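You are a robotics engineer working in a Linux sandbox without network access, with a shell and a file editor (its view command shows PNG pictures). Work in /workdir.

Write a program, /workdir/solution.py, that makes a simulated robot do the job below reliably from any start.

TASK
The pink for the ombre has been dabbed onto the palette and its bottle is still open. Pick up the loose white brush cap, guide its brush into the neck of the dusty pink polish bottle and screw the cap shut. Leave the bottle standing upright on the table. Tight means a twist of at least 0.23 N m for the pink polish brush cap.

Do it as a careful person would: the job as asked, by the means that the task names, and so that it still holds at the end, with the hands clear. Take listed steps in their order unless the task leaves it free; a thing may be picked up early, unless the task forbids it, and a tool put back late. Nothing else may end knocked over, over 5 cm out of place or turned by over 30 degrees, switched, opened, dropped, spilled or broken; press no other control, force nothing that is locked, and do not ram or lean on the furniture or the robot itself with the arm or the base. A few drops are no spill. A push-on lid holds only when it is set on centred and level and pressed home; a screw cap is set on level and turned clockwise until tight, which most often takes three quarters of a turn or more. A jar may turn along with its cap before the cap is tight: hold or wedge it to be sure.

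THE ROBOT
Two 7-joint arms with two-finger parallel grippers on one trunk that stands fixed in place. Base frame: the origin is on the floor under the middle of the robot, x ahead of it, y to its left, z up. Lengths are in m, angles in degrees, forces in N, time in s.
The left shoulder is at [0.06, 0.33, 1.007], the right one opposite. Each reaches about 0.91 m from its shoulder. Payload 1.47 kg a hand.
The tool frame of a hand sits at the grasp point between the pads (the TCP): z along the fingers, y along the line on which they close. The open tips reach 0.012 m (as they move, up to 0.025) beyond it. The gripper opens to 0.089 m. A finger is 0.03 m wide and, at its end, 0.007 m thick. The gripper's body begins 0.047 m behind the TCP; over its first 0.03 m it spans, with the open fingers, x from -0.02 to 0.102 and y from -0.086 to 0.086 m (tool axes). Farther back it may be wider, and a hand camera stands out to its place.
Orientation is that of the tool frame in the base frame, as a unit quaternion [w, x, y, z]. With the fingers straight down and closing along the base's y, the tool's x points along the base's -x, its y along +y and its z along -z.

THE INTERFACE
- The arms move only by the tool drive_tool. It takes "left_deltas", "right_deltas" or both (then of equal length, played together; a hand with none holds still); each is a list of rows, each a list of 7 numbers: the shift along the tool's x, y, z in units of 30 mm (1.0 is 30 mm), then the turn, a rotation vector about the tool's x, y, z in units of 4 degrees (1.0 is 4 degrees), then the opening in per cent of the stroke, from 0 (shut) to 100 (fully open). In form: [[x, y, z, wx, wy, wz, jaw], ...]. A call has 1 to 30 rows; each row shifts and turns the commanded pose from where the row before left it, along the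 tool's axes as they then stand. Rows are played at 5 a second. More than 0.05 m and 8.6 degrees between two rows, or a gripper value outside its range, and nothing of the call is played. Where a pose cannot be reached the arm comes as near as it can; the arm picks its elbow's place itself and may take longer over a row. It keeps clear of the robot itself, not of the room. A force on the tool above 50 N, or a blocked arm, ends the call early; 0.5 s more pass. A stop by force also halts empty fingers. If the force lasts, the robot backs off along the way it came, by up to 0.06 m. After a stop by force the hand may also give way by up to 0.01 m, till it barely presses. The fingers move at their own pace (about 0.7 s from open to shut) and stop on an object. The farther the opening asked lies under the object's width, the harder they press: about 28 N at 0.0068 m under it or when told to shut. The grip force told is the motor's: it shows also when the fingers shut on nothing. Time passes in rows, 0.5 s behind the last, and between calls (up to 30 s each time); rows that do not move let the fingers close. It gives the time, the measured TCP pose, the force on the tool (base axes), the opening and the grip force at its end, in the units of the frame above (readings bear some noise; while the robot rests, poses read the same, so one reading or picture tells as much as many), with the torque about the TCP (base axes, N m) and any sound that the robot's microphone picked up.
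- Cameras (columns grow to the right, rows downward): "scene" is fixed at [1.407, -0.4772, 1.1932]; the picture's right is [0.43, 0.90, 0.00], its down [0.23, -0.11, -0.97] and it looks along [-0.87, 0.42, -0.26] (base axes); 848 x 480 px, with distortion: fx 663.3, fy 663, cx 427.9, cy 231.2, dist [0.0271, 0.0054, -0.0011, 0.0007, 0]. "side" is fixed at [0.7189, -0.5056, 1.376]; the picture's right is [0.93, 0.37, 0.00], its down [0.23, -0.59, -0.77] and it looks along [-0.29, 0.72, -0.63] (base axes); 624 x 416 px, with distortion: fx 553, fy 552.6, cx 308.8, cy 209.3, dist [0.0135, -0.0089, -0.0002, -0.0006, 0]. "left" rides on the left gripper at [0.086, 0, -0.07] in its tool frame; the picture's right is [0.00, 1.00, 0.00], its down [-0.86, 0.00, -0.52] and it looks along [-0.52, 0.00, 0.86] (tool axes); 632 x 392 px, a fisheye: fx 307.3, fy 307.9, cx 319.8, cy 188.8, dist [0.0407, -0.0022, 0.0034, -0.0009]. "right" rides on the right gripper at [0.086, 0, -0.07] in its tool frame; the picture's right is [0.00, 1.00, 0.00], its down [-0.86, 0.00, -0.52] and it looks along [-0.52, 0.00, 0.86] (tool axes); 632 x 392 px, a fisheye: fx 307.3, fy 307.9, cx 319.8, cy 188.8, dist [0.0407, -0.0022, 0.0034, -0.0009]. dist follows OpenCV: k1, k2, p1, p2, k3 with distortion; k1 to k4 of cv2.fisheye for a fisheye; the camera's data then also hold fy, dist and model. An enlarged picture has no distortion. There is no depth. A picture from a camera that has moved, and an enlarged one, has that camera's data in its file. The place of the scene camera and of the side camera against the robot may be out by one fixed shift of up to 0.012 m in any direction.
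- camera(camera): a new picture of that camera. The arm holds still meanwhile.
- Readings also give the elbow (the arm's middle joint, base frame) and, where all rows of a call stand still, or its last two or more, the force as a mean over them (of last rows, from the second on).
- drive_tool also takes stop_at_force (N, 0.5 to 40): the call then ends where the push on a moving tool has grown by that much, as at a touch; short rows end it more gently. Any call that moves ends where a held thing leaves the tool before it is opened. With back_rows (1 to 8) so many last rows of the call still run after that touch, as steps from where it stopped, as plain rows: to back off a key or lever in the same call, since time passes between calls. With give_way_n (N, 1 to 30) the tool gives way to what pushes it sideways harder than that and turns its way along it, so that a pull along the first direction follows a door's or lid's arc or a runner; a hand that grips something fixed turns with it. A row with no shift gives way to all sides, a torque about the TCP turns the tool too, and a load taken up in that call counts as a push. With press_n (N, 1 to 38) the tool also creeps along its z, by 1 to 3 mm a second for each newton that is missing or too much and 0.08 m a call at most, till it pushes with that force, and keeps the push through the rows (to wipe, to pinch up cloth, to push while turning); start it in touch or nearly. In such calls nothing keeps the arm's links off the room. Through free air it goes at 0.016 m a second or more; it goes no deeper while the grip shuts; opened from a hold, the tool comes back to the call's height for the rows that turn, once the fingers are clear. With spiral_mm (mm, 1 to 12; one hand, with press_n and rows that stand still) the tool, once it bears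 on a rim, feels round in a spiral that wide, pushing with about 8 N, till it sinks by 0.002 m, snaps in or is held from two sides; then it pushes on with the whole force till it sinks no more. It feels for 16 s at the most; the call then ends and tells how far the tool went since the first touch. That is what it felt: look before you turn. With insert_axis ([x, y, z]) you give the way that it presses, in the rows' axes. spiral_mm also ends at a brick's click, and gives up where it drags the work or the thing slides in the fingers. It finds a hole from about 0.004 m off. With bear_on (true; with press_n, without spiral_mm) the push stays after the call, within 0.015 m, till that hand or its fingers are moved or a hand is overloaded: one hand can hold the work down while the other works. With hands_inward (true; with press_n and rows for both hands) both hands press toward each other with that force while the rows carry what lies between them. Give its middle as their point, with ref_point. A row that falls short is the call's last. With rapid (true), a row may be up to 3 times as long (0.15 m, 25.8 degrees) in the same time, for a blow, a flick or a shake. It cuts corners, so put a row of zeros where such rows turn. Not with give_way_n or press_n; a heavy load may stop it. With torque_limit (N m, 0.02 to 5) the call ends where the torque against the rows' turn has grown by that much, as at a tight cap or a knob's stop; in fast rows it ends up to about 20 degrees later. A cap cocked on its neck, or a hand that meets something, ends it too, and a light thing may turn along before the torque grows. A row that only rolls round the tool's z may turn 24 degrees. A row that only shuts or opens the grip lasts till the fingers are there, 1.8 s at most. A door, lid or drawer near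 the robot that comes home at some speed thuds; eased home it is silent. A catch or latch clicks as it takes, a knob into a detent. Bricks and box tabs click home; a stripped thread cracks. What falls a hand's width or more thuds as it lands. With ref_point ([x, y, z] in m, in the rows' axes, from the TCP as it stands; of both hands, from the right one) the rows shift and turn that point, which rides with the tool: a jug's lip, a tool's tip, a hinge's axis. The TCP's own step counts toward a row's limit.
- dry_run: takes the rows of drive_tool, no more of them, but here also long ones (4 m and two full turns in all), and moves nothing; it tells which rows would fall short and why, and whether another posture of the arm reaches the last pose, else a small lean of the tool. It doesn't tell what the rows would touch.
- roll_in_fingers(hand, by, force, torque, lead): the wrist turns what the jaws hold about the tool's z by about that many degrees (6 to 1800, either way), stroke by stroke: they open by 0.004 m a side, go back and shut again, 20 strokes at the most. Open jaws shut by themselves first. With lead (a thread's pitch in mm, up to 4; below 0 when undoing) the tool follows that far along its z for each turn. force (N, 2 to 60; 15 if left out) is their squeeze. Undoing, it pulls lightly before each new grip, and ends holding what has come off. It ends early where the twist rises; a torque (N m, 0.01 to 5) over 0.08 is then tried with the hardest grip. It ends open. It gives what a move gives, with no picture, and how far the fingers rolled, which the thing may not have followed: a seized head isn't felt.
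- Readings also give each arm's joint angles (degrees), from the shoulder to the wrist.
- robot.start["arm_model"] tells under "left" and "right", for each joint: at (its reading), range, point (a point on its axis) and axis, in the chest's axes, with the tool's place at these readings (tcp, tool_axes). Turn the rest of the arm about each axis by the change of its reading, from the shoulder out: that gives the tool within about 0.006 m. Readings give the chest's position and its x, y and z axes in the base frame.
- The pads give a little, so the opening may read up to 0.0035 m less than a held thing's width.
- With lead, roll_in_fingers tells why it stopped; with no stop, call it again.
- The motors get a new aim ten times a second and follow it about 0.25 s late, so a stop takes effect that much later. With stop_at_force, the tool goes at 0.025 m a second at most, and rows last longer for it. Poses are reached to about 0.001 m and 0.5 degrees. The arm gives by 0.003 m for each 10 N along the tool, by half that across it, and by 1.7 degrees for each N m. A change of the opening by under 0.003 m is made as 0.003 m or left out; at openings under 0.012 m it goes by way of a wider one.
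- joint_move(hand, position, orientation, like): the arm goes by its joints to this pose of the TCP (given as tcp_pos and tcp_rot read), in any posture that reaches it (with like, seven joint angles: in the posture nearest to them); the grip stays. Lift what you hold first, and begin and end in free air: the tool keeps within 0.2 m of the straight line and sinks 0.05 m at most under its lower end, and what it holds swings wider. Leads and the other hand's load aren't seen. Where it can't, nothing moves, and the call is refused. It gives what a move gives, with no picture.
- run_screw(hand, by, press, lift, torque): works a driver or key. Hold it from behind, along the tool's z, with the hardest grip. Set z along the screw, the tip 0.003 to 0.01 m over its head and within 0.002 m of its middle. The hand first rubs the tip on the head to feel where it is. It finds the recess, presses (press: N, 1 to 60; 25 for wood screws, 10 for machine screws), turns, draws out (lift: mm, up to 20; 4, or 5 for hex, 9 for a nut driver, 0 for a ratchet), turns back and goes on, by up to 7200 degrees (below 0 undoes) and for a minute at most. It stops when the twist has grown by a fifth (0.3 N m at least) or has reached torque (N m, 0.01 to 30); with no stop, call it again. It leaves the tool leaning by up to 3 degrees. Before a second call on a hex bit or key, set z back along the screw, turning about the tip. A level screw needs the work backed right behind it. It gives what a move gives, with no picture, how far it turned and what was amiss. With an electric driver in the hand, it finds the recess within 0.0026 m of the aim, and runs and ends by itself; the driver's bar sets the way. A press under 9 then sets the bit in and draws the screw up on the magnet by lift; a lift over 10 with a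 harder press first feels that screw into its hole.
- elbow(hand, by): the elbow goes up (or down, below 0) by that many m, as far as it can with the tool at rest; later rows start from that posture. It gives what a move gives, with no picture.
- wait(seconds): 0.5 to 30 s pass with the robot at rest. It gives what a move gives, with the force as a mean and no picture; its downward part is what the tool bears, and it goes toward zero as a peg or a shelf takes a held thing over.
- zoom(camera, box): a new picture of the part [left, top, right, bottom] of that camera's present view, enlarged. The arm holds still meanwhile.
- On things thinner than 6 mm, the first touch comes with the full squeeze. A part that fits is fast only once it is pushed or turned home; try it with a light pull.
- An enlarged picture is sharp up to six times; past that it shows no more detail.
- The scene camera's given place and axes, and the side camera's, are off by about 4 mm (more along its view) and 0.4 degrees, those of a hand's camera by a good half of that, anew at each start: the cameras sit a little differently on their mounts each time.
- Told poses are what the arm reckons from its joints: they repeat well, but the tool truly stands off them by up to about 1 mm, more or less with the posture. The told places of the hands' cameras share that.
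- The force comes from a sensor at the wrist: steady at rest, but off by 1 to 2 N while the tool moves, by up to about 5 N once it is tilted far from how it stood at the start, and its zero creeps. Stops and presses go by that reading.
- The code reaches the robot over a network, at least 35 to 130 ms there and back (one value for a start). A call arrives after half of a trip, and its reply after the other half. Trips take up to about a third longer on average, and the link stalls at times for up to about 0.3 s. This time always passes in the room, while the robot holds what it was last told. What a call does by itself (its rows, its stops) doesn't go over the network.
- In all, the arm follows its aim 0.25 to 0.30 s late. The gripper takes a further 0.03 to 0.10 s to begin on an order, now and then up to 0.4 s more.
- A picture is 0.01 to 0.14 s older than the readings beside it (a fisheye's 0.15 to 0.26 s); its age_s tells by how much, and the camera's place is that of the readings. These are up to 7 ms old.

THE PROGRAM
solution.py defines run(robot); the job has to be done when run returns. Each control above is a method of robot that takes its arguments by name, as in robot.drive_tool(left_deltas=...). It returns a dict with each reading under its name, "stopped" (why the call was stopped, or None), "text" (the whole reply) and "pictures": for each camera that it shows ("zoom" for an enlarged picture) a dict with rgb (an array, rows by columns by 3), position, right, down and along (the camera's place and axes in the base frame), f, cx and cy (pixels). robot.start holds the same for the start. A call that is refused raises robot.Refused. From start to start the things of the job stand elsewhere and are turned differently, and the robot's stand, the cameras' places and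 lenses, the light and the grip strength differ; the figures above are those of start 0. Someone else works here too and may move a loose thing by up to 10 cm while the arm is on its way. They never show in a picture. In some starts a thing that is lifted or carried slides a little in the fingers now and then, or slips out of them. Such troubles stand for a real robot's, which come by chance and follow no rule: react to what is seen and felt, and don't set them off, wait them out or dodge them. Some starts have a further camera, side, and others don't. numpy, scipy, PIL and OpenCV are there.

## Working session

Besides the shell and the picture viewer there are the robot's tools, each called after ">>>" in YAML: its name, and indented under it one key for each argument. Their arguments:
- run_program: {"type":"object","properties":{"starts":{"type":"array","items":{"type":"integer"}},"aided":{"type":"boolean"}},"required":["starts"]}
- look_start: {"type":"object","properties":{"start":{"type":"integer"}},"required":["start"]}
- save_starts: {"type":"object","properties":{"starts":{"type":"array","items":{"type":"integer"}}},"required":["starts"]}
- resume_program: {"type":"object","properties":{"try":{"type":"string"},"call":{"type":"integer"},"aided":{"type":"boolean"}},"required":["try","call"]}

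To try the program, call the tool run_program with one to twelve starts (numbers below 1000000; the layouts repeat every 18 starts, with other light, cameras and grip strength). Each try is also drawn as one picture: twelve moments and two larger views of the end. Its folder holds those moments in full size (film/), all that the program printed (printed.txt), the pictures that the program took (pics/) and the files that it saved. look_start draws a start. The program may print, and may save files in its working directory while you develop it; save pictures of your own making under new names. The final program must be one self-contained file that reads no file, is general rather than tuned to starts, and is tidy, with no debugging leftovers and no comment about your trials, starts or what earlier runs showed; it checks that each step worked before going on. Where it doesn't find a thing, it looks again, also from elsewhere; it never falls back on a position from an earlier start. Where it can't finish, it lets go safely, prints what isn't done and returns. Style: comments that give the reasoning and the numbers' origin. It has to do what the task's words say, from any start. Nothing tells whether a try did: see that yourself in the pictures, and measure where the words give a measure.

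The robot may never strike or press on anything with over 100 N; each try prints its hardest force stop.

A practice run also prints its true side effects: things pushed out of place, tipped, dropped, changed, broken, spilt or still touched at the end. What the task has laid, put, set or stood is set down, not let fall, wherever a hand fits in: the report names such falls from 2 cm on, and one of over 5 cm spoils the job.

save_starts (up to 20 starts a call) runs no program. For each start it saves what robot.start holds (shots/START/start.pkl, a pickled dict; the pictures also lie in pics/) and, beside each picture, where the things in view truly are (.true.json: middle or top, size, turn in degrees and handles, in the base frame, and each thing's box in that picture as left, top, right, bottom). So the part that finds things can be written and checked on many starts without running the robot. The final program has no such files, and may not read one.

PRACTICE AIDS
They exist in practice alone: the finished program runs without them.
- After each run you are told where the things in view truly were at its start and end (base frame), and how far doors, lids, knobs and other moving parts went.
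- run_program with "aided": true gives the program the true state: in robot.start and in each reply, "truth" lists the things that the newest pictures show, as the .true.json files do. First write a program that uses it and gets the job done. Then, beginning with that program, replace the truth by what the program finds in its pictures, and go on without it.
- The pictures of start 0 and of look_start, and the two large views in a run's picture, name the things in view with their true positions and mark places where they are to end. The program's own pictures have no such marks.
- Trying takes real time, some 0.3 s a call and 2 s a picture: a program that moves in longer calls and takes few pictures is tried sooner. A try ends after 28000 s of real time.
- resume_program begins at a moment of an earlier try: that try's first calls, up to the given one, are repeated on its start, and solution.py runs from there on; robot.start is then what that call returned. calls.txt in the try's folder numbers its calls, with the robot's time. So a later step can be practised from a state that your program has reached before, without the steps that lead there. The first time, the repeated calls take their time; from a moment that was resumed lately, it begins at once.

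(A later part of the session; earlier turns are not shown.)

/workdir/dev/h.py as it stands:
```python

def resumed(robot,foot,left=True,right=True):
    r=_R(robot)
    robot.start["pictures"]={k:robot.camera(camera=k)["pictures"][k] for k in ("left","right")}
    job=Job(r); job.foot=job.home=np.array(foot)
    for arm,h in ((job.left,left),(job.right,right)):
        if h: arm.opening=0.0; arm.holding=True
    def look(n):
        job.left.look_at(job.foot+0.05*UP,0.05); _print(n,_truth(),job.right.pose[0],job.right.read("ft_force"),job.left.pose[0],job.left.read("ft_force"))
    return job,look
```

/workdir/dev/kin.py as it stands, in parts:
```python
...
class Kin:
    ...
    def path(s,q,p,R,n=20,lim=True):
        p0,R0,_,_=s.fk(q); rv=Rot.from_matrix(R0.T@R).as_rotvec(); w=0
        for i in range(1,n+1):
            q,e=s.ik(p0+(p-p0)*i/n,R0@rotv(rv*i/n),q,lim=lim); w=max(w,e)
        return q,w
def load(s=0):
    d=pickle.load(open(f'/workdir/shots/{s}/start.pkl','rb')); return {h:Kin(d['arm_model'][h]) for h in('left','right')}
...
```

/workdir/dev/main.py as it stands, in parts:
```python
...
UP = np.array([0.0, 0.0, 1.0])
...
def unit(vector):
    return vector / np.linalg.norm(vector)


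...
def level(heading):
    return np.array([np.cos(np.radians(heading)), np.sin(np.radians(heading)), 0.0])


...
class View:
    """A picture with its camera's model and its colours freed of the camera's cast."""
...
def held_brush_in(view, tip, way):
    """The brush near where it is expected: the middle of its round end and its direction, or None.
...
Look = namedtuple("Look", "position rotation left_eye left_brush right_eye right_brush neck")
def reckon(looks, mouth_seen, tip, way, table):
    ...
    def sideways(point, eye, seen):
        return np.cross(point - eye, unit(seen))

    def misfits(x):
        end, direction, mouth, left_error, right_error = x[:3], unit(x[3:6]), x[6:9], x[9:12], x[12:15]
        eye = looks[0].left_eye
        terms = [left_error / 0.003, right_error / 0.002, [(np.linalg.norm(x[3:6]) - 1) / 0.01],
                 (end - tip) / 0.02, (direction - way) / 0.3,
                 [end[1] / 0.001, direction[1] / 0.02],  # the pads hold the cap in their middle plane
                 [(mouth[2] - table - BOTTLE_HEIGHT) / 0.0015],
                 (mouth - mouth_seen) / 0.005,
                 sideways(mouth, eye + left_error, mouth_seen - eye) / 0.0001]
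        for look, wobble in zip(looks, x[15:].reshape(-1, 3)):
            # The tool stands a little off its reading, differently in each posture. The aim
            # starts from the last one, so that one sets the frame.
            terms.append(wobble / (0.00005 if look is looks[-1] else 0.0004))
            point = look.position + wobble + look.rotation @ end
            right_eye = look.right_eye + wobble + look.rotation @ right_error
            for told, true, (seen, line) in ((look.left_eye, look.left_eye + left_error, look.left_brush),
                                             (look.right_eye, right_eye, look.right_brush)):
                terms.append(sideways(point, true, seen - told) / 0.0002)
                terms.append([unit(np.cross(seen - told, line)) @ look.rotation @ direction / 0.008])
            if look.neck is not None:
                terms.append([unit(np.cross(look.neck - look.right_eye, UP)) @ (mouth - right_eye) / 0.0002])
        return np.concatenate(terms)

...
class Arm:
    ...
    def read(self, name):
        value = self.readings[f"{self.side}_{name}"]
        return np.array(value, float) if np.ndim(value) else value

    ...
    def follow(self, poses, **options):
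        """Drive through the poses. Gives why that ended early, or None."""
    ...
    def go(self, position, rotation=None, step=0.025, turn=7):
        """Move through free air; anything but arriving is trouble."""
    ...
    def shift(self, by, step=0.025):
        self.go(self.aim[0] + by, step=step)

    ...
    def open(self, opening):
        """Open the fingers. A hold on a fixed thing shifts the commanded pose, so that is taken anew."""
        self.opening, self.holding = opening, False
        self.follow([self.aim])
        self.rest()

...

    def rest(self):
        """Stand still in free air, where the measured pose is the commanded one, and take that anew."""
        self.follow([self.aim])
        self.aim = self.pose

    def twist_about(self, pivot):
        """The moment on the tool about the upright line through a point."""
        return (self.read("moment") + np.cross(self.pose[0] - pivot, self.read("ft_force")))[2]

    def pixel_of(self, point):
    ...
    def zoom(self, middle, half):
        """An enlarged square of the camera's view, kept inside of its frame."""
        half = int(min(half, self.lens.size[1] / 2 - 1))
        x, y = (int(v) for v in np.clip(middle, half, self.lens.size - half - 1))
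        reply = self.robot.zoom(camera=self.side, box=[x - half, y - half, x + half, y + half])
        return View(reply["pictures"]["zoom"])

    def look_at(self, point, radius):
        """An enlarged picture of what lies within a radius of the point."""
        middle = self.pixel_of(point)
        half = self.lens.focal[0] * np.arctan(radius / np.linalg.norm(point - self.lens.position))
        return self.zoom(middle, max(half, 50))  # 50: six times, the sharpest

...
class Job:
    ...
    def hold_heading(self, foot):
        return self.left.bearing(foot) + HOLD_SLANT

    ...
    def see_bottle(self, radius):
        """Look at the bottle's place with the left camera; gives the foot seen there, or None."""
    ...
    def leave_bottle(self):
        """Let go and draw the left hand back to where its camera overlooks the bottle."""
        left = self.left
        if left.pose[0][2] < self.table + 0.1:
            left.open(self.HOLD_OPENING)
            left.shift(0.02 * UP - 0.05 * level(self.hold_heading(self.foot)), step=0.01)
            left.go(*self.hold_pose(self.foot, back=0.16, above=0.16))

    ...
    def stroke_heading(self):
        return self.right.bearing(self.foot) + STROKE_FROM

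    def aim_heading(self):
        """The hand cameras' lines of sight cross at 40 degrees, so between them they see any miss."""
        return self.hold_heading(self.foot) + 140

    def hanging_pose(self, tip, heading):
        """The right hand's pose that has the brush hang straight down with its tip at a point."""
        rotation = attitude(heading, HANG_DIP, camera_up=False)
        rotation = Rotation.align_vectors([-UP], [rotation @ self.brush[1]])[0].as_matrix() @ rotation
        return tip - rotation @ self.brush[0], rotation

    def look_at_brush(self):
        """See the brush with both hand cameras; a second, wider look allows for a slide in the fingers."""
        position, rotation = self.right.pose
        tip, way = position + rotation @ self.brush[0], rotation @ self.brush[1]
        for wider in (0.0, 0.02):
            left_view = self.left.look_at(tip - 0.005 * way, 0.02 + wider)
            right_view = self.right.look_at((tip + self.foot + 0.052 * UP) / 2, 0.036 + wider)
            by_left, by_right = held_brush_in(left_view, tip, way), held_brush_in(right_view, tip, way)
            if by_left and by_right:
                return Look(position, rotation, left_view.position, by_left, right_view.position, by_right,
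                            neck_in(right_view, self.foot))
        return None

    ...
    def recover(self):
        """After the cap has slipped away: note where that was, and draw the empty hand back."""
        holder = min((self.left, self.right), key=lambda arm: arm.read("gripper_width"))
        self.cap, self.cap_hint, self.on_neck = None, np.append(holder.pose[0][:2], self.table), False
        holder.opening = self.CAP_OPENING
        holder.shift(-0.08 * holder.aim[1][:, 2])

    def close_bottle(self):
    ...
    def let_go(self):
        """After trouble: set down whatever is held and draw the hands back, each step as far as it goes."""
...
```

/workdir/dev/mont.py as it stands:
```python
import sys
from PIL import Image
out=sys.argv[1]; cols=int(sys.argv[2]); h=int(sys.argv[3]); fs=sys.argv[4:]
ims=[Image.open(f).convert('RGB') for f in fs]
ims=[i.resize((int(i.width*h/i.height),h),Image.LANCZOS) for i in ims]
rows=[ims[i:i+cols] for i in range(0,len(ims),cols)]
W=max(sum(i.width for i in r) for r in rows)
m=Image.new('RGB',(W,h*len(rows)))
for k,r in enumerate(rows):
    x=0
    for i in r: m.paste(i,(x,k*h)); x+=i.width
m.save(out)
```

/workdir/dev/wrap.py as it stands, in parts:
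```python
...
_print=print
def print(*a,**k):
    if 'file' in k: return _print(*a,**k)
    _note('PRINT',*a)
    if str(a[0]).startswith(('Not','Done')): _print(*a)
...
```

```bash
cd /workdir; cat > dev/res3.py <<'E'
import sys,glob,pickle,numpy as np,re
sys.path.insert(0,'/workdir/dev')
import main as M
np.set_printoptions(suppress=True,precision=2,linewidth=220)
for run in sorted(glob.glob('/workdir/runs/021_*')):
    L=pickle.load(open(run+'/looks.pkl','rb'))
    a=L[-1]
    looks=[M.Look(*l) for l in a[0]]
    e=np.array([(l.right_eye-l.position)@l.rotation for l in looks])*1000
    print(run[14:],np.round(e-[86,0,-70],2).tolist())
E
python3 dev/res3.py; cat runs/021_start29/pics/055_zoom.json; python3 dev/mont.py /tmp/m.png 3 420 runs/021_start29/pics/0{47,50,54,48,51,55}_zoom.png
```

```text
021_start20 [[-0.1, -0.05, 0.14], [0.55, 0.19, 0.39], [0.54, -0.05, 1.09]]
021_start25 [[0.34, 0.09, 0.83], [0.67, -0.29, 0.16], [0.64, -0.19, 0.37]]
021_start29 [[-0.09, 0.3, 0.81], [0.23, 0.17, -0.07], [0.05, 0.2, 0.7]]
021_start30 [[0.46, -0.19, 0.31], [0.64, -0.2, 0.3], [-0.14, -0.07, 0.31]]
021_start32 [[0.57, 0.34, 0.2], [0.78, 0.35, 0.78], [0.29, 0.01, -0.01]]
021_start38 [[-0.87, 0.35, 0.53], [-0.01, -0.29, -0.06], [0.35, -0.66, 0.68]]
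021_start41 [[-0.16, 0.21, 0.73], [0.34, 0.17, 0.74], [0.05, 0.02, 0.81]]
021_start46 [[1.03, 0.96, 0.76], [0.36, 0.47, 0.51], [0.1, 0.44, 0.14]]
021_start49 [[0.51, -0.47, 0.01], [0.01, 0.42, 0.47], [-0.11, -0.39, -0.11]]
021_start55 [[-0.34, 0.47, 0.07], [0.04, 0.31, 0.73], [-0.44, 0.12, 0.02]]
{"position": [0.614, -0.0854, 0.8903], "right": [-0.9934, 0.1145, -0.0097], "down": [0.0225, 0.2767, 0.9607], "along": [0.1128, 0.9541, -0.2774], "f": 1210.1, "cx": 319.3, "cy": 593.2, "age_s": 0.218}
```

View /tmp/m.png

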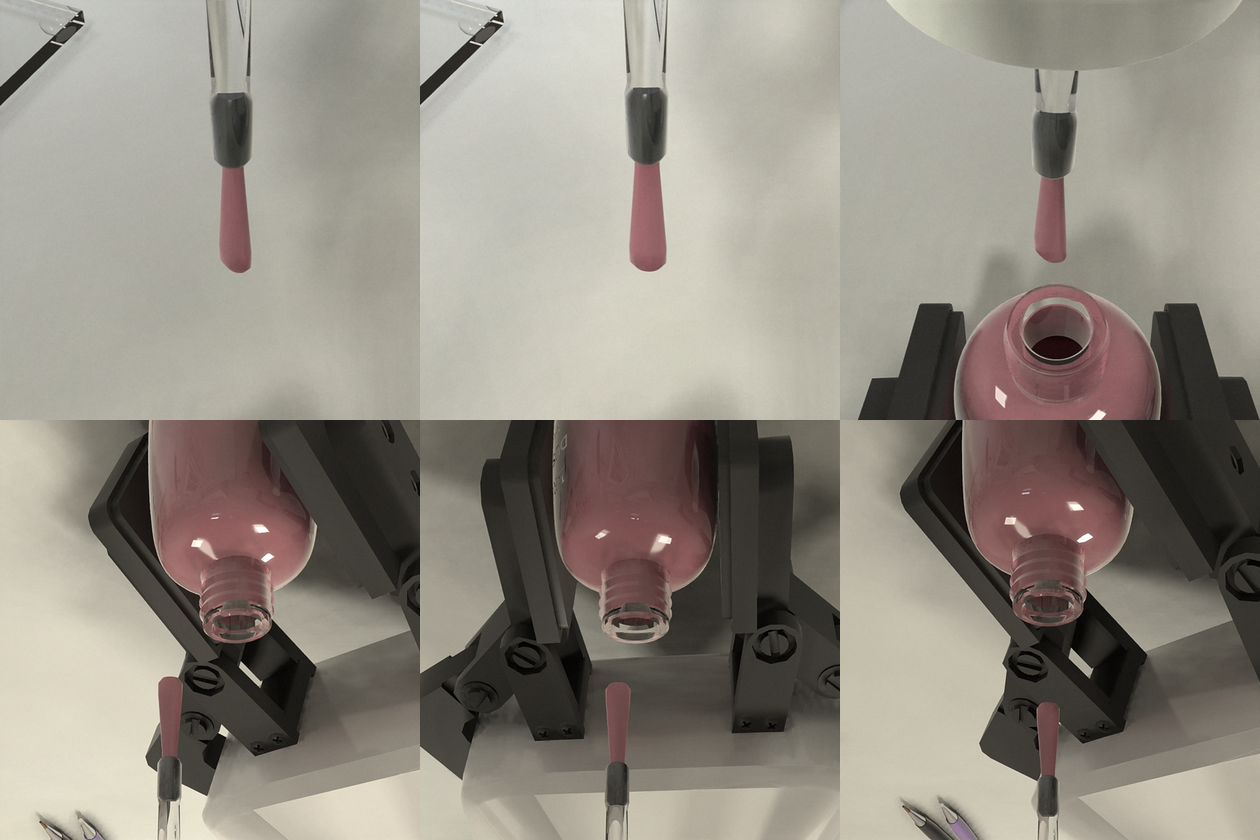

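```bash
cd /workdir; sed -n 70,125p runs/021_start29/dev.log | cut -c1-170; sed -n 40,60p runs/021_start29/calls.txt
```

```text
  #31 t=43.6 right n=2 p=[0.7092, -0.1964, 0.7894] F=[0.3, -0.2, -0.3] w=0.0232 g=27.8 q=[  18   62  -37   71   82   86 -128]
< grab_cap True foot [0.6293 0.0423 0.7599]
  #32 t=45.5 right n=6 p=[0.7091, -0.1959, 0.8489] F=[0.4, -0.1, -0.8] w=0.0232 g=27.7 q=[  20   56  -40   72   81   89 -124]
> roll_hand
  #33 t=48.7 right n=13 p=[0.6198, -0.1073, 0.8594] F=[0.2, -0.3, -0.6] w=0.0232 g=27.7 q=[ 45  40 -47 100  79  76 -36]
  #34 t=52.2 right n=13 p=[0.6197, -0.1074, 0.8595] F=[0.1, -0.1, -0.8] w=0.0232 g=27.7 q=[ 50  42 -53 100  78  76  57]
< roll_hand None foot [0.6293 0.0423 0.7599]
< take_cap None foot [0.6293 0.0423 0.7599]
> find_mouth
  #35 zoom left bottle=[0.629, 0.043, 0.788] yaw 122.0 tilt 0 cap=[0.62, -0.09, 0.829] yaw 90.0 tilt 1
mouth_in -> [0.6299 0.0435 0.8149]
< find_mouth [0.6299 0.0435 0.8149] foot [0.6293 0.0423 0.7599]
> insert_brush [0.6299 0.0435 0.8149]
> aim_brush [0.6299 0.0435 0.8149]
  #36 t=54.4 right n=5 p=[0.6389, 0.0098, 0.8972] F=[0.4, -0.1, -0.5] w=0.0232 g=28.1 q=[ 58  44 -52  91  81  68  75]
> look_at_brush
  #37 zoom left bottle=[0.629, 0.043, 0.788] yaw 122.0 tilt 0 cap=[0.64, 0.028, 0.866] yaw 84.0 tilt 1
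  #38 zoom right bottle=[0.629, 0.043, 0.788] yaw 122.0 tilt 0 cap=[0.64, 0.028, 0.866] yaw 84.0 tilt 1
held_brush_in -> (array([0.6401, 0.0269, 0.8351]), array([-0.0324, -0.0222, -0.9992]))
held_brush_in -> (array([0.6408, 0.0273, 0.8336]), array([-0.0102, -0.0014, -0.9999]))
neck_in -> [0.6303 0.0423 0.8099]
< look_at_brush  foot [0.6293 0.0423 0.7599]
reckon -> (array([0.0285, 0.0001, 0.0598]), array([0.6803, 0.0061, 0.7329]), array([0.6303, 0.0433, 0.8147]), np.float64(0.303049478109981))
  #39 t=56.4 right n=5 p=[0.6491, 0.0096, 0.8976] F=[0.0, 0.3, -0.5] w=0.0232 g=28.1 q=[ 35  60 -41  54  74  96  62]
> look_at_brush
  #40 zoom left bottle=[0.629, 0.043, 0.788] yaw 122.0 tilt 0 cap=[0.641, 0.027, 0.867] yaw 117.0 tilt 2
  #41 zoom right bottle=[0.629, 0.043, 0.788] yaw 122.0 tilt 0 cap=[0.641, 0.026, 0.867] yaw 117.0 tilt 2
held_brush_in -> (array([0.6407, 0.0275, 0.8358]), array([-0.0056, -0.0039, -1.    ]))
held_brush_in -> (array([0.6411, 0.0277, 0.8345]), array([-0.0001, -0.0002, -1.    ]))
neck_in -> [0.6302 0.0428 0.8099]
< look_at_brush  foot [0.6293 0.0423 0.7599]
reckon -> (array([0.0291, 0.    , 0.0594]), array([0.6796, 0.0084, 0.7335]), array([0.6301, 0.0427, 0.8146]), np.float64(1.7116187777119207))
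  #42 t=58.5 right n=5 p=[0.6266, 0.0241, 0.8979] F=[0.4, -0.1, -0.4] w=0.0232 g=28.0 q=[ 60  42 -50  94  84  66  73]
> look_at_brush
  #43 zoom left bottle=[0.629, 0.043, 0.788] yaw 122.0 tilt 0 cap=[0.629, 0.043, 0.866] yaw 83.0 tilt 2
  #44 zoom right bottle=[0.629, 0.043, 0.788] yaw 122.0 tilt 0 cap=[0.629, 0.043, 0.866] yaw 83.0 tilt 2
held_brush_in -> (array([0.6305, 0.0438, 0.8335]), array([ 0.0054,  0.005 , -1.    ]))
held_brush_in -> (array([0.6301, 0.0428, 0.8343]), array([ 0.0088, -0.0014, -1.    ]))
neck_in -> [0.6302 0.0422 0.8099]
< look_at_brush  foot [0.6293 0.0423 0.7599]
reckon -> (array([0.0286, 0.0005, 0.0607]), array([0.6772, 0.0056, 0.7358]), array([0.6292, 0.0428, 0.815 ]), np.float64(3.804622899064233))
< aim_brush [0.6292 0.0428 0.815 ] foot [0.6293 0.0423 0.7599]
> set_cap_on [0.6292 0.0428 0.815 ]
  #45 t=60.0 right n=3 p=[0.6262, 0.0231, 0.8823] F=[0.3, -0.1, -0.4] w=0.0232 g=27.9 q=[ 60  43 -49  95  85  65  71]
  #46 t=60.9 right n=1 p=[0.6273, 0.0227, 0.8849] F=[0.3, -0.3, -0.5] w=0.0232 g=28.2 q=[ 60  43 -50  94  84  65  72]
  #47 t=61.7 right n=1 p=[0.6266, 0.0239, 0.8837] F=[0.2, -0.2, -0.5] w=0.0232 g=27.5 q=[ 60  43 -50  94  84  65  72]
  #48 t=62.6 right n=1 p=[0.6277, 0.0231, 0.8838] F=[0.4, -0.3, -0.5] w=0.0232 g=28.1 q=[ 60  43 -49  94  84  65  72]
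  #49 t=65.2 right n=10 p=[0.6275, 0.0225, 0.8479] F=[0.3, 0.0, -0.3] w=0.0232 g=28.6 q=[ 58  46 -47  94  87  63  69]
  #50 t=66.1 right n=1 p=[0.6266, 0.023, 0.8476] F=[0.4, -0.2, -0.3] w=0.0232 g=27.6 q=[ 58  46 -47  95  87  63  69]
  #51 t=67.0 right n=1 p=[0.6272, 0.0226, 0.8477] F=[0.3, -0.1, -0.4] w=0.0232 g=28.1 q=[ 58  46 -47  94  87  63  69]
  #52 t=67.8 right n=1 p=[0.6271, 0.0226, 0.8476] F=[0.3, -0.2, -0.4] w=0.0232 g=27.3 q=[ 58  46 -47  94  87  63  69]
  #53 t=70.0 right n=20 p=[0.6276, 0.0228, 0.8451] F=[0.2, -0.4, 0.2] w=0.0232 g=27.9 q=[ 58  46 -46  94  88  63  69] stopped in row 8 (right hand): the force on the tool
  #54 t=76.5 right n=3 p=[0.6272, 0.0259, 0.8383] F=[-0.2, -1.1, -0.6] w=0.0232 g=27.8 q=[ 57  46 -45  94  88  62  68] the right tool went since the first touch: [-0.0006
PRINT rim depth -0.000602253724092304 0.006197746275907613
< set_cap_on True foot [0.6293 0.0423 0.7599]
< insert_brush [0.6292 0.0428 0.815 ] foot [0.6293 0.0423 0.7599]
40 54.6 s zoom
41 56.4 s drive_tool
42 56.4 s zoom
43 56.6 s zoom
44 58.5 s drive_tool
45 58.6 s zoom
46 58.7 s zoom
47 60.0 s drive_tool
48 60.9 s drive_tool
49 61.7 s drive_tool
50 62.6 s drive_tool
51 65.2 s drive_tool
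52 66.1 s drive_tool
53 67.0 s drive_tool
54 67.8 s drive_tool
55 70.0 s drive_tool
56 76.5 s drive_tool
57 77.6 s drive_tool
58 78.5 s drive_tool
59 80.1 s drive_tool
60 81.0 s drive_tool
```

```bash
cd /workdir; cat > dev/t2.py <<'E'

def run(robot):
    job,look=resumed(robot,[0.6293,0.0423,0.7599])
    job.table=0.7599
    R=job.right
    job.brush=(np.array([0.0286, 0.0005, 0.0607]), unit(np.array([0.6772, 0.0056, 0.7358])))
    mouth=np.array([0.6299,0.0435,0.8149])
    def show(n,reply=None):
        if reply is not None: job.readings.update(reply)
        p,r=R.pose
        s=f"{n} t={job.readings['t']} p={p*1000} rot={Rotation.from_matrix(R.aim[1].T@r).as_rotvec(degrees=True)} err={(p-R.aim[0])*1000}"
        if reply is not None and 'zoom' in reply.get('pictures',{}):
            v=View(reply['pictures']['zoom']); s+=f" cam={(v.position-p)@r*1000}"
        _print(s)
    for heading, beyond in ((job.aim_heading(), 0.02), (job.stroke_heading(), 0.02), (job.aim_heading(), 0)):
        tip = mouth + beyond * level(job.hold_heading(job.foot)) + 0.02 * UP
        R.go(*job.hanging_pose(tip, heading)); show('go')
        show('zoom',robot.zoom(camera='right',box=[270,10,370,110]))
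        show('wait',robot.wait(seconds=0.5))
        show('zoom',robot.zoom(camera='right',box=[270,10,370,110]))
        show('wait',robot.wait(seconds=0.5))
        R.follow([R.aim]); show('still')
        R.follow([R.aim]); show('still')
    for k in range(4):
        R.shift(np.array([0.0005,0,0])); show('shift')
        show('wait',robot.wait(seconds=0.5))
E
cat dev/main.py dev/wrap.py dev/h.py dev/t2.py > solution.py
```

```text
(no output)
```

>>> resume_program:
  try: "021_start29"
  call: 36

```text
start 29: the program ran to its end; ended at 78 s after 31 calls; force stops 0; side effects: pink polish is still touched; pink polish/cap is still touched; picture: runs/023_start29/film.png
truly, at the start (base frame, m): pink polish bottle middle [0.695, 0.155, 0.787], turned 135.0 degrees; dotting tool middle [0.723, 0.39, 0.764], turned 179.0 degrees; red nail tip middle [0.775, 0.244, 0.79], turned -170.0 degrees; liner brush middle [0.74, 0.395, 0.764], turned -178.0 degrees; tip stand middle [0.78, 0.245, 0.775], turned -170.0 degrees; bare nail tip middle [0.845, 0.25, 0.79], turned 175.0 degrees; tip stand middle [0.85, 0.25, 0.775], turned 175.0 degrees
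truly, at the end (base frame, m): pink polish bottle middle [0.629, 0.043, 0.788], turned 122.0 degrees; pink polish brush cap middle [0.631, 0.042, 0.867], turned 84.0 degrees; acrylic palette middle [0.8, -0.046, 0.764], turned -82.0 degrees; red nail tip middle [0.775, 0.244, 0.79], turned -170.0 degrees; tip stand middle [0.78, 0.245, 0.775], turned -170.0 degrees; ombre sponge middle [0.77, -0.175, 0.768]; bare nail tip middle [0.845, 0.25, 0.79], turned 175.0 degrees; tip stand middle [0.85, 0.25, 0.775], turned 175.0 degrees; bare nail tip middle [0.962, 0.051, 0.801], turned -177.0 degrees; bare nail tip middle [0.962, 0.085, 0.801], turned -179.0 degrees; bare nail tip middle [0.962, 0.017, 0.801], turned 175.0 degrees; tip stand middle [0.968, 0.051, 0.785], turned -177.0 degrees; tip stand middle [0.968, 0.085, 0.785], turned -179.0 degrees; tip stand middle [0.968, 0.017, 0.785], turned 175.0 degrees; stand rail middle [0.968, 0.085, 0.765], turned -90.0 degrees; bare nail tip middle [0.962, 0.119, 0.801], turned 178.0 degrees
truly, parts that move: filter drawer slides from 0 (shut) to 132 (open) mm: -0 at the start, -0 to -0 on the way, -0 at the end; collector switch slides from 0 (shut) to 16 (open) mm: 0 at the start, 0 to 0 on the way, 0 at the end; pump dish slides from 0 (shut) to 6 (open) mm: -0 at the start, -0 to -0 on the way, -0 at the end
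 0.0348 -69.4432]
wait t=56.6 p=[638.5   6.7 899.4] rot=[-0.4267 -0.1648 -0.3439] err=[-0.1072 -0.1257  0.4673]
still t=57.4 p=[638.5   6.8 899.4] rot=[-0.4267 -0.1648 -0.3439] err=[-0.1072 -0.0257  0.4673]
still t=58.3 p=[638.5   6.8 899.4] rot=[-0.4267 -0.1648 -0.3439] err=[-0.1072 -0.0257  0.4673]
go t=60.0 p=[650.2   8.6 899.4] rot=[-0.0929 -0.0838 -0.004 ] err=[ 0.3748 -0.2205  0.4673]
zoom t=60.0 p=[650.2   8.6 899.4] rot=[-0.0929 -0.0838 -0.004 ] err=[ 0.3748 -0.2205  0.4673] cam=[ 85.8886  -0.3665 -69.4791]
wait t=61.2 p=[650.2   9.  899. ] rot=[-0.0577 -0.0615  0.0866] err=[0.3748 0.1795 0.0673]
zoom t=61.2 p=[650.2   9.  899. ] rot=[-0.0577 -0.0615  0.0866] err=[0.3748 0.1795 0.0673] cam=[ 85.7472  -0.2326 -69.5646]
wait t=62.4 p=[650.1   9.1 898.9] rot=[-0.0577 -0.0615  0.0866] err=[ 0.2748  0.2795 -0.0327]
still t=63.2 p=[650.1   9.1 898.9] rot=[-0.0577 -0.0615  0.0866] err=[ 0.2748  0.2795 -0.0327]
still t=64.1 p=[650.1   9.1 898.9] rot=[-0.0577 -0.0615  0.0866] err=[ 0.2748  0.2795 -0.0327]
go t=65.8 p=[627.6  22.6 899.1] rot=[-0.4235  0.0339  0.0832] err=[-0.0589 -0.9629  0.1673]
zoom t=65.8 p=[627.6  22.6 899.1] rot=[-0.4235  0.0339  0.0832] err=[-0.0589 -0.9629  0.1673] cam=[ 85.5237  -0.0135 -69.2451]
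wait t=67.0 p=[627.7  23.  898.9] rot=[-0.6608  0.0075 -0.0797] err=[ 0.0411 -0.5629 -0.0327]
zoom t=67.0 p=[627.7  23.  898.9] rot=[-0.6608  0.0075 -0.0797] err=[ 0.0411 -0.5629 -0.0327] cam=[ 85.768    0.2739 -69.537 ]
wait t=68.2 p=[627.7  23.  898.9] rot=[-0.5897 -0.0723 -0.1071] err=[ 0.0411 -0.5629 -0.0327]
still t=69.0 p=[627.7  23.  898.9] rot=[-0.6608  0.0075 -0.0797] err=[ 0.0411 -0.5629 -0.0327]
still t=69.9 p=[627.7  23.  898.9] rot=[-0.6608  0.0075 -0.0797] err=[ 0.0411 -0.5629 -0.0327]
shift t=70.8 p=[628.   24.  899.1] rot=[-0.5897 -0.0723 -0.1071] err=[-0.1589  0.4371  0.1673]
wait t=71.8 p=[628.   24.  899.1] rot=[-0.5897 -0.0723 -0.1071] err=[-0.1589  0.4371  0.1673]
shift t=72.7 p=[628.9  23.1 899.1] rot=[-0.5897 -0.0723 -0.1071] err=[ 0.2411 -0.4629  0.1673]
wait t=73.8 p=[628.9  23.2 898.9] rot=[-0.6608  0.0075 -0.0797] err=[ 0.2411 -0.3629 -0.0327]
shift t=74.7 p=[628.9  23.2 898.9] rot=[-0.5897 -0.0723 -0.1071] err=[-0.2589 -0.3629 -0.0327]
wait t=75.7 p=[628.9  23.2 898.9] rot=[-0.5897 -0.0723 -0.1071] err=[-0.2589 -0.3629 -0.0327]
shift t=76.6 p=[628.9  23.2 898.9] rot=[-0.5897 -0.0723 -0.1071] err=[-0.7589 -0.3629 -0.0327]
wait t=77.7 p=[628.9  23.2 898.9] rot=[-0.6608  0.0075 -0.0797] err=[-0.7589 -0.3629 -0.0327]
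```

```bash
cd /workdir; cat > dev/t2.py <<'E'

def run(robot):
    import pickle
    job,look=resumed(robot,[0.6293,0.0423,0.7599])
    job.table=0.7599
    R=job.right
    job.brush=(np.array([0.0286, 0.0005, 0.0607]), unit(np.array([0.6772, 0.0056, 0.7358])))
    mouth=np.array([0.6299,0.0435,0.8149])
    rng=np.random.default_rng(0)
    out=[]
    base=mouth + 0.02 * level(job.hold_heading(job.foot)) + 0.02 * UP
    tip=base
    for k in range(24):
        tip = base+rng.uniform(-0.004,0.004,3) if k<14 else tip+rng.uniform(-0.0008,0.0008,3)
        R.go(*job.hanging_pose(tip, job.aim_heading()),step=0.006)
        v=job.left.look_at(base+0.005*UP,0.02)
        b=held_brush_in(v,tip,-UP)
        w=R.look_at(tip,0.03)
        out.append((tip,R.aim,R.pose,v.position,b,w.position,w.axes))
    pickle.dump((out,job.brush),open('acc.pkl','wb'))
E
cat dev/main.py dev/wrap.py dev/h.py dev/t2.py > solution.py
```

```text
(no output)
```

>>> resume_program:
  try: "021_start29"
  call: 36

```text
start 29: the program ran to its end; ended at 84 s after 74 calls; force stops 0; side effects: pink polish is still touched; pink polish/cap is still touched; picture: runs/024_start29/film.png
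truly, at the start (base frame, m): pink polish bottle middle [0.695, 0.155, 0.787], turned 135.0 degrees; dotting tool middle [0.723, 0.39, 0.764], turned 179.0 degrees; red nail tip middle [0.775, 0.244, 0.79], turned -170.0 degrees; liner brush middle [0.74, 0.395, 0.764], turned -178.0 degrees; tip stand middle [0.78, 0.245, 0.775], turned -170.0 degrees; bare nail tip middle [0.845, 0.25, 0.79], turned 175.0 degrees; tip stand middle [0.85, 0.25, 0.775], turned 175.0 degrees
truly, at the end (base frame, m): pink polish bottle middle [0.629, 0.043, 0.788], turned 122.0 degrees; pink polish brush cap middle [0.639, 0.026, 0.866], turned 84.0 degrees; acrylic palette middle [0.8, -0.046, 0.764], turned -82.0 degrees; red nail tip middle [0.775, 0.244, 0.79], turned -170.0 degrees; tip stand middle [0.78, 0.245, 0.775], turned -170.0 degrees; ombre sponge middle [0.77, -0.175, 0.768]; bare nail tip middle [0.845, 0.25, 0.79], turned 175.0 degrees; tip stand middle [0.85, 0.25, 0.775], turned 175.0 degrees; top gel brush cap middle [0.925, -0.155, 0.803], turned -82.0 degrees; bare nail tip middle [0.962, 0.017, 0.801], turned 175.0 degrees; bare nail tip middle [0.962, 0.051, 0.801], turned -177.0 degrees; bare nail tip middle [0.962, 0.085, 0.801], turned -179.0 degrees; tip stand middle [0.968, 0.051, 0.785], turned -177.0 degrees; tip stand middle [0.968, 0.085, 0.785], turned -179.0 degrees; tip stand middle [0.968, 0.017, 0.785], turned 175.0 degrees; stand rail middle [0.968, 0.085, 0.765], turned -90.0 degrees
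```

```bash
cd /workdir; cat > /tmp/acc.py <<'E'
import sys,pickle,numpy as np,glob
sys.path.insert(0,'/workdir/dev')
import main as M
from scipy.spatial.transform import Rotation as Ro
np.set_printoptions(suppress=True,precision=2,linewidth=220)
out,brush=pickle.load(open(sorted(glob.glob('/workdir/runs/*/acc.pkl'))[-1],'rb'))
mount=np.mean([(o[5]-o[1][0])@o[1][1] for o in out],axis=0); ma=out[0][6]@out[0][1][1]
rows=[]
for tip,aim,pose,eye,b,wp,wa in out:
    ray=M.unit(b[0]-eye); side=M.unit(np.cross(ray,M.UP)); up=np.cross(side,ray)
    Rc=wa.T@ma; pc=wp-Rc@mount
    r=[]
    for p,R in (aim,pose,(pc,Rc),(pose[0],aim[1]),(pc,aim[1])):
        t=p+R@brush[0]
        r+=[(t-eye)@side*1000,(t-eye)@up*1000]
    rows.append(r)
rows=np.array(rows); rows-=rows[:14].mean(0)
print('cmd | read | cam | readpos | campos'); print(rows); print(rows[:14].std(0)); print(rows[14:].std(0))
E
python3 /tmp/acc.py
```

```text
cmd | read | cam | readpos | campos
[[-0.2   0.2  -0.14  0.14 -0.16 -0.02 -0.27  0.14 -0.28 -0.03]
 [-0.24  0.16  0.09  0.11  0.15  0.1  -0.05  0.1   0.04  0.09]
 [-0.01  0.09 -0.21 -0.27 -0.    0.15 -0.34 -0.26 -0.11  0.13]
 [-0.2   0.66  0.12  0.34  0.1   0.49  0.    0.36 -0.01  0.49]
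 [-0.33 -0.71  0.06 -0.07  0.07 -0.21 -0.07 -0.07 -0.05 -0.22]
 [-0.24 -0.04 -0.04 -0.17 -0.07 -0.07 -0.17 -0.16 -0.19 -0.07]
 [-0.25  0.3   0.08 -0.28 -0.07 -0.21 -0.05 -0.28 -0.2  -0.22]
 [ 0.12 -0.03 -0.03 -0.01  0.04  0.15 -0.16 -0.01 -0.05  0.13]
 [-0.02 -0.08  0.2   0.06 -0.02 -0.28  0.08  0.06 -0.13 -0.3 ]
 [-0.07 -0.44 -0.32 -0.   -0.39 -0.04 -0.15 -0.02 -0.17 -0.03]
 [ 0.3   0.02  0.23  0.04  0.16  0.08  0.51  0.01  0.39  0.12]
 [ 0.37 -0.11 -0.05  0.02 -0.04 -0.2   0.24 -0.    0.14 -0.18]
 [ 0.24 -0.61 -0.15 -0.03 -0.04  0.    0.13 -0.06  0.19  0.01]
 [ 0.53  0.6   0.16  0.11  0.26  0.04  0.3   0.19  0.43  0.08]
 [-0.07 -0.5  -0.09  0.09  0.19 -0.04  0.18  0.06  0.4  -0.01]
 [-0.27  0.31  0.01  0.16  0.28  0.12  0.29  0.14  0.48  0.15]
 [-0.    0.04  0.02  0.14  0.28  0.1   0.29  0.11  0.48  0.13]
 [ 0.61 -0.1  -0.16 -0.21 -0.07 -0.25  0.11 -0.23  0.14 -0.23]
 [ 0.1  -0.05  0.12  0.03  0.18 -0.18  0.39  0.    0.39 -0.14]
 [ 0.28 -0.17 -0.05 -0.06 -0.19 -0.13  0.22 -0.08 -0.   -0.1 ]
 [ 0.78 -0.39  0.05  0.09 -0.06  0.03  0.32  0.07  0.14  0.06]
 [-0.08 -0.16  0.15  0.09  0.12 -0.01  0.42  0.07  0.32  0.03]
 [-0.1  -0.96 -0.36 -0.18 -0.67 -1.19 -0.09 -0.21 -0.48 -1.16]
 [ 0.92  0.21 -0.19  0.19  0.01 -0.    0.08  0.16  0.21  0.03]]
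[0.26 0.38 0.16 0.16 0.15 0.19 0.22 0.17 0.21 0.19]
[0.39 0.35 0.15 0.13 0.27 0.36 0.15 0.13 0.27 0.36]
```

```bash
cd /workdir; python3 - <<'E'
p='dev/main.py'; s=open(p).read()
s=s.replace('''    def rest(self):
        """Stand still in free air, where the measured pose is the commanded one, and take that anew."""
        self.follow([self.aim])
        self.aim = self.pose
''','''    def rest(self):
        """Stand still in free air, where the measured pose is the commanded one, and take that anew."""
        self.follow([self.aim])
        self.aim = self.pose

    def pause(self):
        """After a fast move the arm creeps on by half a millimetre; let it arrive."""
        self.follow([self.aim])
''')
s=s.replace('''    def rest(self):
        """Stand still in free air, where the measured pose is the commanded one, and take that anew."""
        self.follow([self.aim])
        self.aim = self.pose

    def pause(self):
        """After a fast move the arm creeps on by half a millimetre; let it arrive."""
        self.follow([self.aim])
''','''    def rest(self):
        """Stand still in free air, where the measured pose is the commanded one, and take that anew."""
        self.follow([self.aim])
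        self.aim = self.pose
''')
s=s.replace('''        position, rotation = self.right.pose
        tip, way = position + rotation @ self.brush[0], rotation @ self.brush[1]
        for wider''','''        self.right.follow([self.right.aim])  # after a fast move the arm creeps on by half a millimetre
        position, rotation = self.right.pose
        tip, way = position + rotation @ self.brush[0], rotation @ self.brush[1]
        for wider''')
s=s.replace('''            for told, true, (seen, line) in ((look.left_eye, look.left_eye + left_error, look.left_brush),
                                             (look.right_eye, right_eye, look.right_brush)):
                terms.append(sideways(point, true, seen - told) / 0.0002)''','''            for told, true, (seen, line) in ((look.left_eye, look.left_eye + left_error, look.left_brush),
                                             (look.right_eye, right_eye, look.right_brush)):
                terms.append(sideways(point, true, seen - told) / 0.0003)''')
s=s.replace("@ (mouth - right_eye) / 0.0002])","@ (mouth - right_eye) / 0.0003])")
open(p,'w').write(s)
E
python3 dev/res.py; sed -i 's/job.foot=job.home=np.array(foot)/job.foot=np.array(foot); job.table=foot[2]/' dev/h.py; tail -5 runs/016_start0/calls.txt; tail -12 runs/016_start0/dev.log | cut -c1-200; grep -n "foot" runs/015_start0/dev.log | tail -2
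```

```text
021_start20 [('Rp0', (2.3)), ('Rp2', (-1.8)), ('Rp2', (-1.1)), ('le', (0.9)), ('Rd0', (-0.9))] le [0.2 1.2 2.8] re [-1.1  1.3 -0.1] ['[-0.0018, 0.0016, -0.0066]']
021_start25 [('Rp0', (1.6)), ('Ld1', (1.3)), ('Lp2', (-1.2)), ('Lp0', (1.2)), ('Rp0', (1.1))] le [-1.2 -0.7  1.3] re [-1.2 -1.1  0.6] ['[-0.0001, 0.0008, 0.0]']
021_start29 [('Rp2', (-2.6)), ('Rp0', (2.4)), ('Rp2', (-1.8)), ('Rp0', (1.2)), ('Rd2', (1.1))] le [ 0.2 -1.5 -2.4] re [-1.   0.7  0.5] ['[-0.0006, 0.0031, -0.0066]']
021_start30 [('Rp1', (-1.4)), ('w0', (-1.3)), ('Lp0', (1.2)), ('ey', (1.2)), ('Rp1', (-1.1))] le [-0.5 -2.3 -2.8] re [-0.6  1.   0.3] ['[-0.0001, 0.0016, -0.0002]']
021_start32 [('Rd0', (-1.4)), ('Rp2', (1.3)), ('Rp1', (-1.0)), ('neck1', (1.0)), ('re', (-0.9))] le [ 1.4 -1.9 -1.4] re [-1.9  0.4 -0.8] ['[-0.0013, 0.0022, -0.0066]']
021_start38 [('Rp0', (2.2)), ('Ld1', (2.0)), ('Rp2', (-1.6)), ('le', (-1.1)), ('Rd0', (1.0))] le [-1.6 -3.3  2. ] re [ 0.  -0.1  1.1] ['[-0.0005, 0.0027, -0.0065]']
021_start41 [('neck1', (1.2)), ('re', (-1.2)), ('mz', (-1.1)), ('Lp2', (-1.1)), ('Lp1', (1.0))] le [0.1 2.  0.8] re [-2.4  1.2 -1.8] ['[-0.0001, 0.0015, -0.0002]']
021_start46 [('Rp2', (2.0)), ('Rp0', (-1.9)), ('le', (-1.7)), ('Rp1', (-1.3)), ('ey', (1.2))] le [ 0.4 -5.1 -0.2] re [-1.  -0.8  0.1] ['[0.0003, 0.0013, 0.0]']
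021_start49 [('Rp1', (1.5)), ('Rd0', (-1.1)), ('Rp0', (-0.8)), ('Rp0', (-0.8)), ('Rp2', (-0.8))] le [ 0.8  0.5 -2.1] re [-0.8 -0.3 -0.2] ['[-0.0001, 0.0031, -0.0066]']
021_start55 [('Rp1', (-1.6)), ('le', (-1.3)), ('Rp2', (-1.1)), ('re', (-0.9)), ('Rp2', (0.9))] le [-1.  -2.3 -3.9] re [-1.8 -0.8  0.1] ['[-0.0007, 0.0016, -0.0066]']
46 56.5 s drive_tool
47 56.5 s zoom
48 57.5 s drive_tool
49 58.5 s drive_tool
50 58.6 s zoom
  #1 zoom left bottle=[0.56, 0.101, 0.788] yaw 26.0 tilt 1 cap=[0.56, 0.099, 0.814] yaw 124.0 tilt 1
  #2 t=55.2 right n=15 p=[0.5703, 0.0843, 0.9011] F=[-1.2, -0.5, -1.8] w=0.0236 g=27.6 q=[ 174  -59 -124   71   -3   68   89]
  #3 zoom left bottle=[0.56, 0.101, 0.788] yaw 26.0 tilt 1 cap=[0.561, 0.099, 0.872] yaw 124.0 tilt 1
  #4 t=56.5 right n=3 p=[0.5698, 0.0846, 0.9008] F=[-1.3, -0.3, -1.8] w=0.0236 g=27.7 q=[ 174  -59 -124   71   -3   68   89]
  #5 zoom left bottle=[0.56, 0.101, 0.788] yaw 26.0 tilt 1 cap=[0.56, 0.099, 0.872] yaw 124.0 tilt 1
  #6 t=57.5 right n=1 p=[0.5698, 0.0846, 0.9008] F=[-1.2, -0.4, -1.8] w=0.0356 g=0.0 q=[ 174  -59 -124   71   -3   68   89]
  #7 t=58.5 right n=2 p=[0.5698, 0.0846, 0.9008] F=[-1.3, -0.2, -1.8] w=0.0356 g=0.0 q=[ 174  -59 -124   71   -3   68   89]
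  #8 zoom left bottle=[0.56, 0.101, 0.788] yaw 26.0 tilt 1 cap=[0.559, 0.101, 0.811] yaw 124.0 tilt 19
378:< see_bottle [0.5584 0.0999 0.7477] foot [0.5598 0.1002 0.7604]
379:< do None foot [0.5598 0.1002 0.7604]
```

```bash
cd /workdir; cat > dev/t2.py <<'E'

def run(robot):
    job,look=resumed(robot,[0.5598,0.1002,0.7604],right=False)
    job.right.opening=0.0
    job.right.follow([job.right.aim]*3)
    try:
        job.recover()
        job.close_bottle()
        job.leave_bottle()
        _print(job.see_bottle(0.06))
    except Trouble as e:
        _print('trouble',e); job.let_go()
E
cat dev/main.py dev/wrap.py dev/h.py dev/t2.py > solution.py
```

```text
(no output)
```

>>> resume_program:
  try: "016_start0"
  call: 50
  aided: true

```text
start 0: the program ran to its end; ended at 234 s after 160 calls; force stops 0; side effects: none; picture: runs/025_start0/film.png
truly, at the start (base frame, m): pink polish bottle middle [0.561, 0.102, 0.787], turned 25.0 degrees; pink polish brush cap middle [0.71, -0.165, 0.772], turned 90.0 degrees; red nail tip middle [0.775, 0.244, 0.79], turned -170.0 degrees; ombre sponge middle [0.77, -0.175, 0.768]; tip stand middle [0.78, 0.245, 0.775], turned -170.0 degrees; dotting tool middle [0.723, 0.39, 0.764], turned 179.0 degrees
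truly, at the end (base frame, m): pink polish bottle middle [0.559, 0.101, 0.787], turned 28.0 degrees; pink polish brush cap middle [0.559, 0.101, 0.803], turned 3.0 degrees; acrylic palette middle [0.8, -0.046, 0.764], turned -82.0 degrees; ombre sponge middle [0.77, -0.175, 0.768]; top gel brush cap middle [0.925, -0.155, 0.803], turned -82.0 degrees; red nail tip middle [0.775, 0.244, 0.79], turned -170.0 degrees; dotting tool middle [0.723, 0.39, 0.764], turned 179.0 degrees; tip stand middle [0.78, 0.245, 0.775], turned -170.0 degrees; liner brush middle [0.74, 0.395, 0.764], turned -178.0 degrees; bare nail tip middle [0.962, 0.017, 0.801], turned 175.0 degrees; base gel brush cap middle [0.975, -0.085, 0.803], turned -102.0 degrees; bare nail tip middle [0.962, 0.051, 0.801], turned -177.0 degrees; tip stand middle [0.968, 0.017, 0.785], turned 175.0 degrees; base gel bottle middle [0.975, -0.085, 0.787], turned -102.0 degrees; tip stand middle [0.968, 0.051, 0.785], turned -177.0 degrees; bare nail tip middle [0.962, 0.085, 0.801], turned -179.0 degrees
[0.5562 0.0982 0.7604]
```

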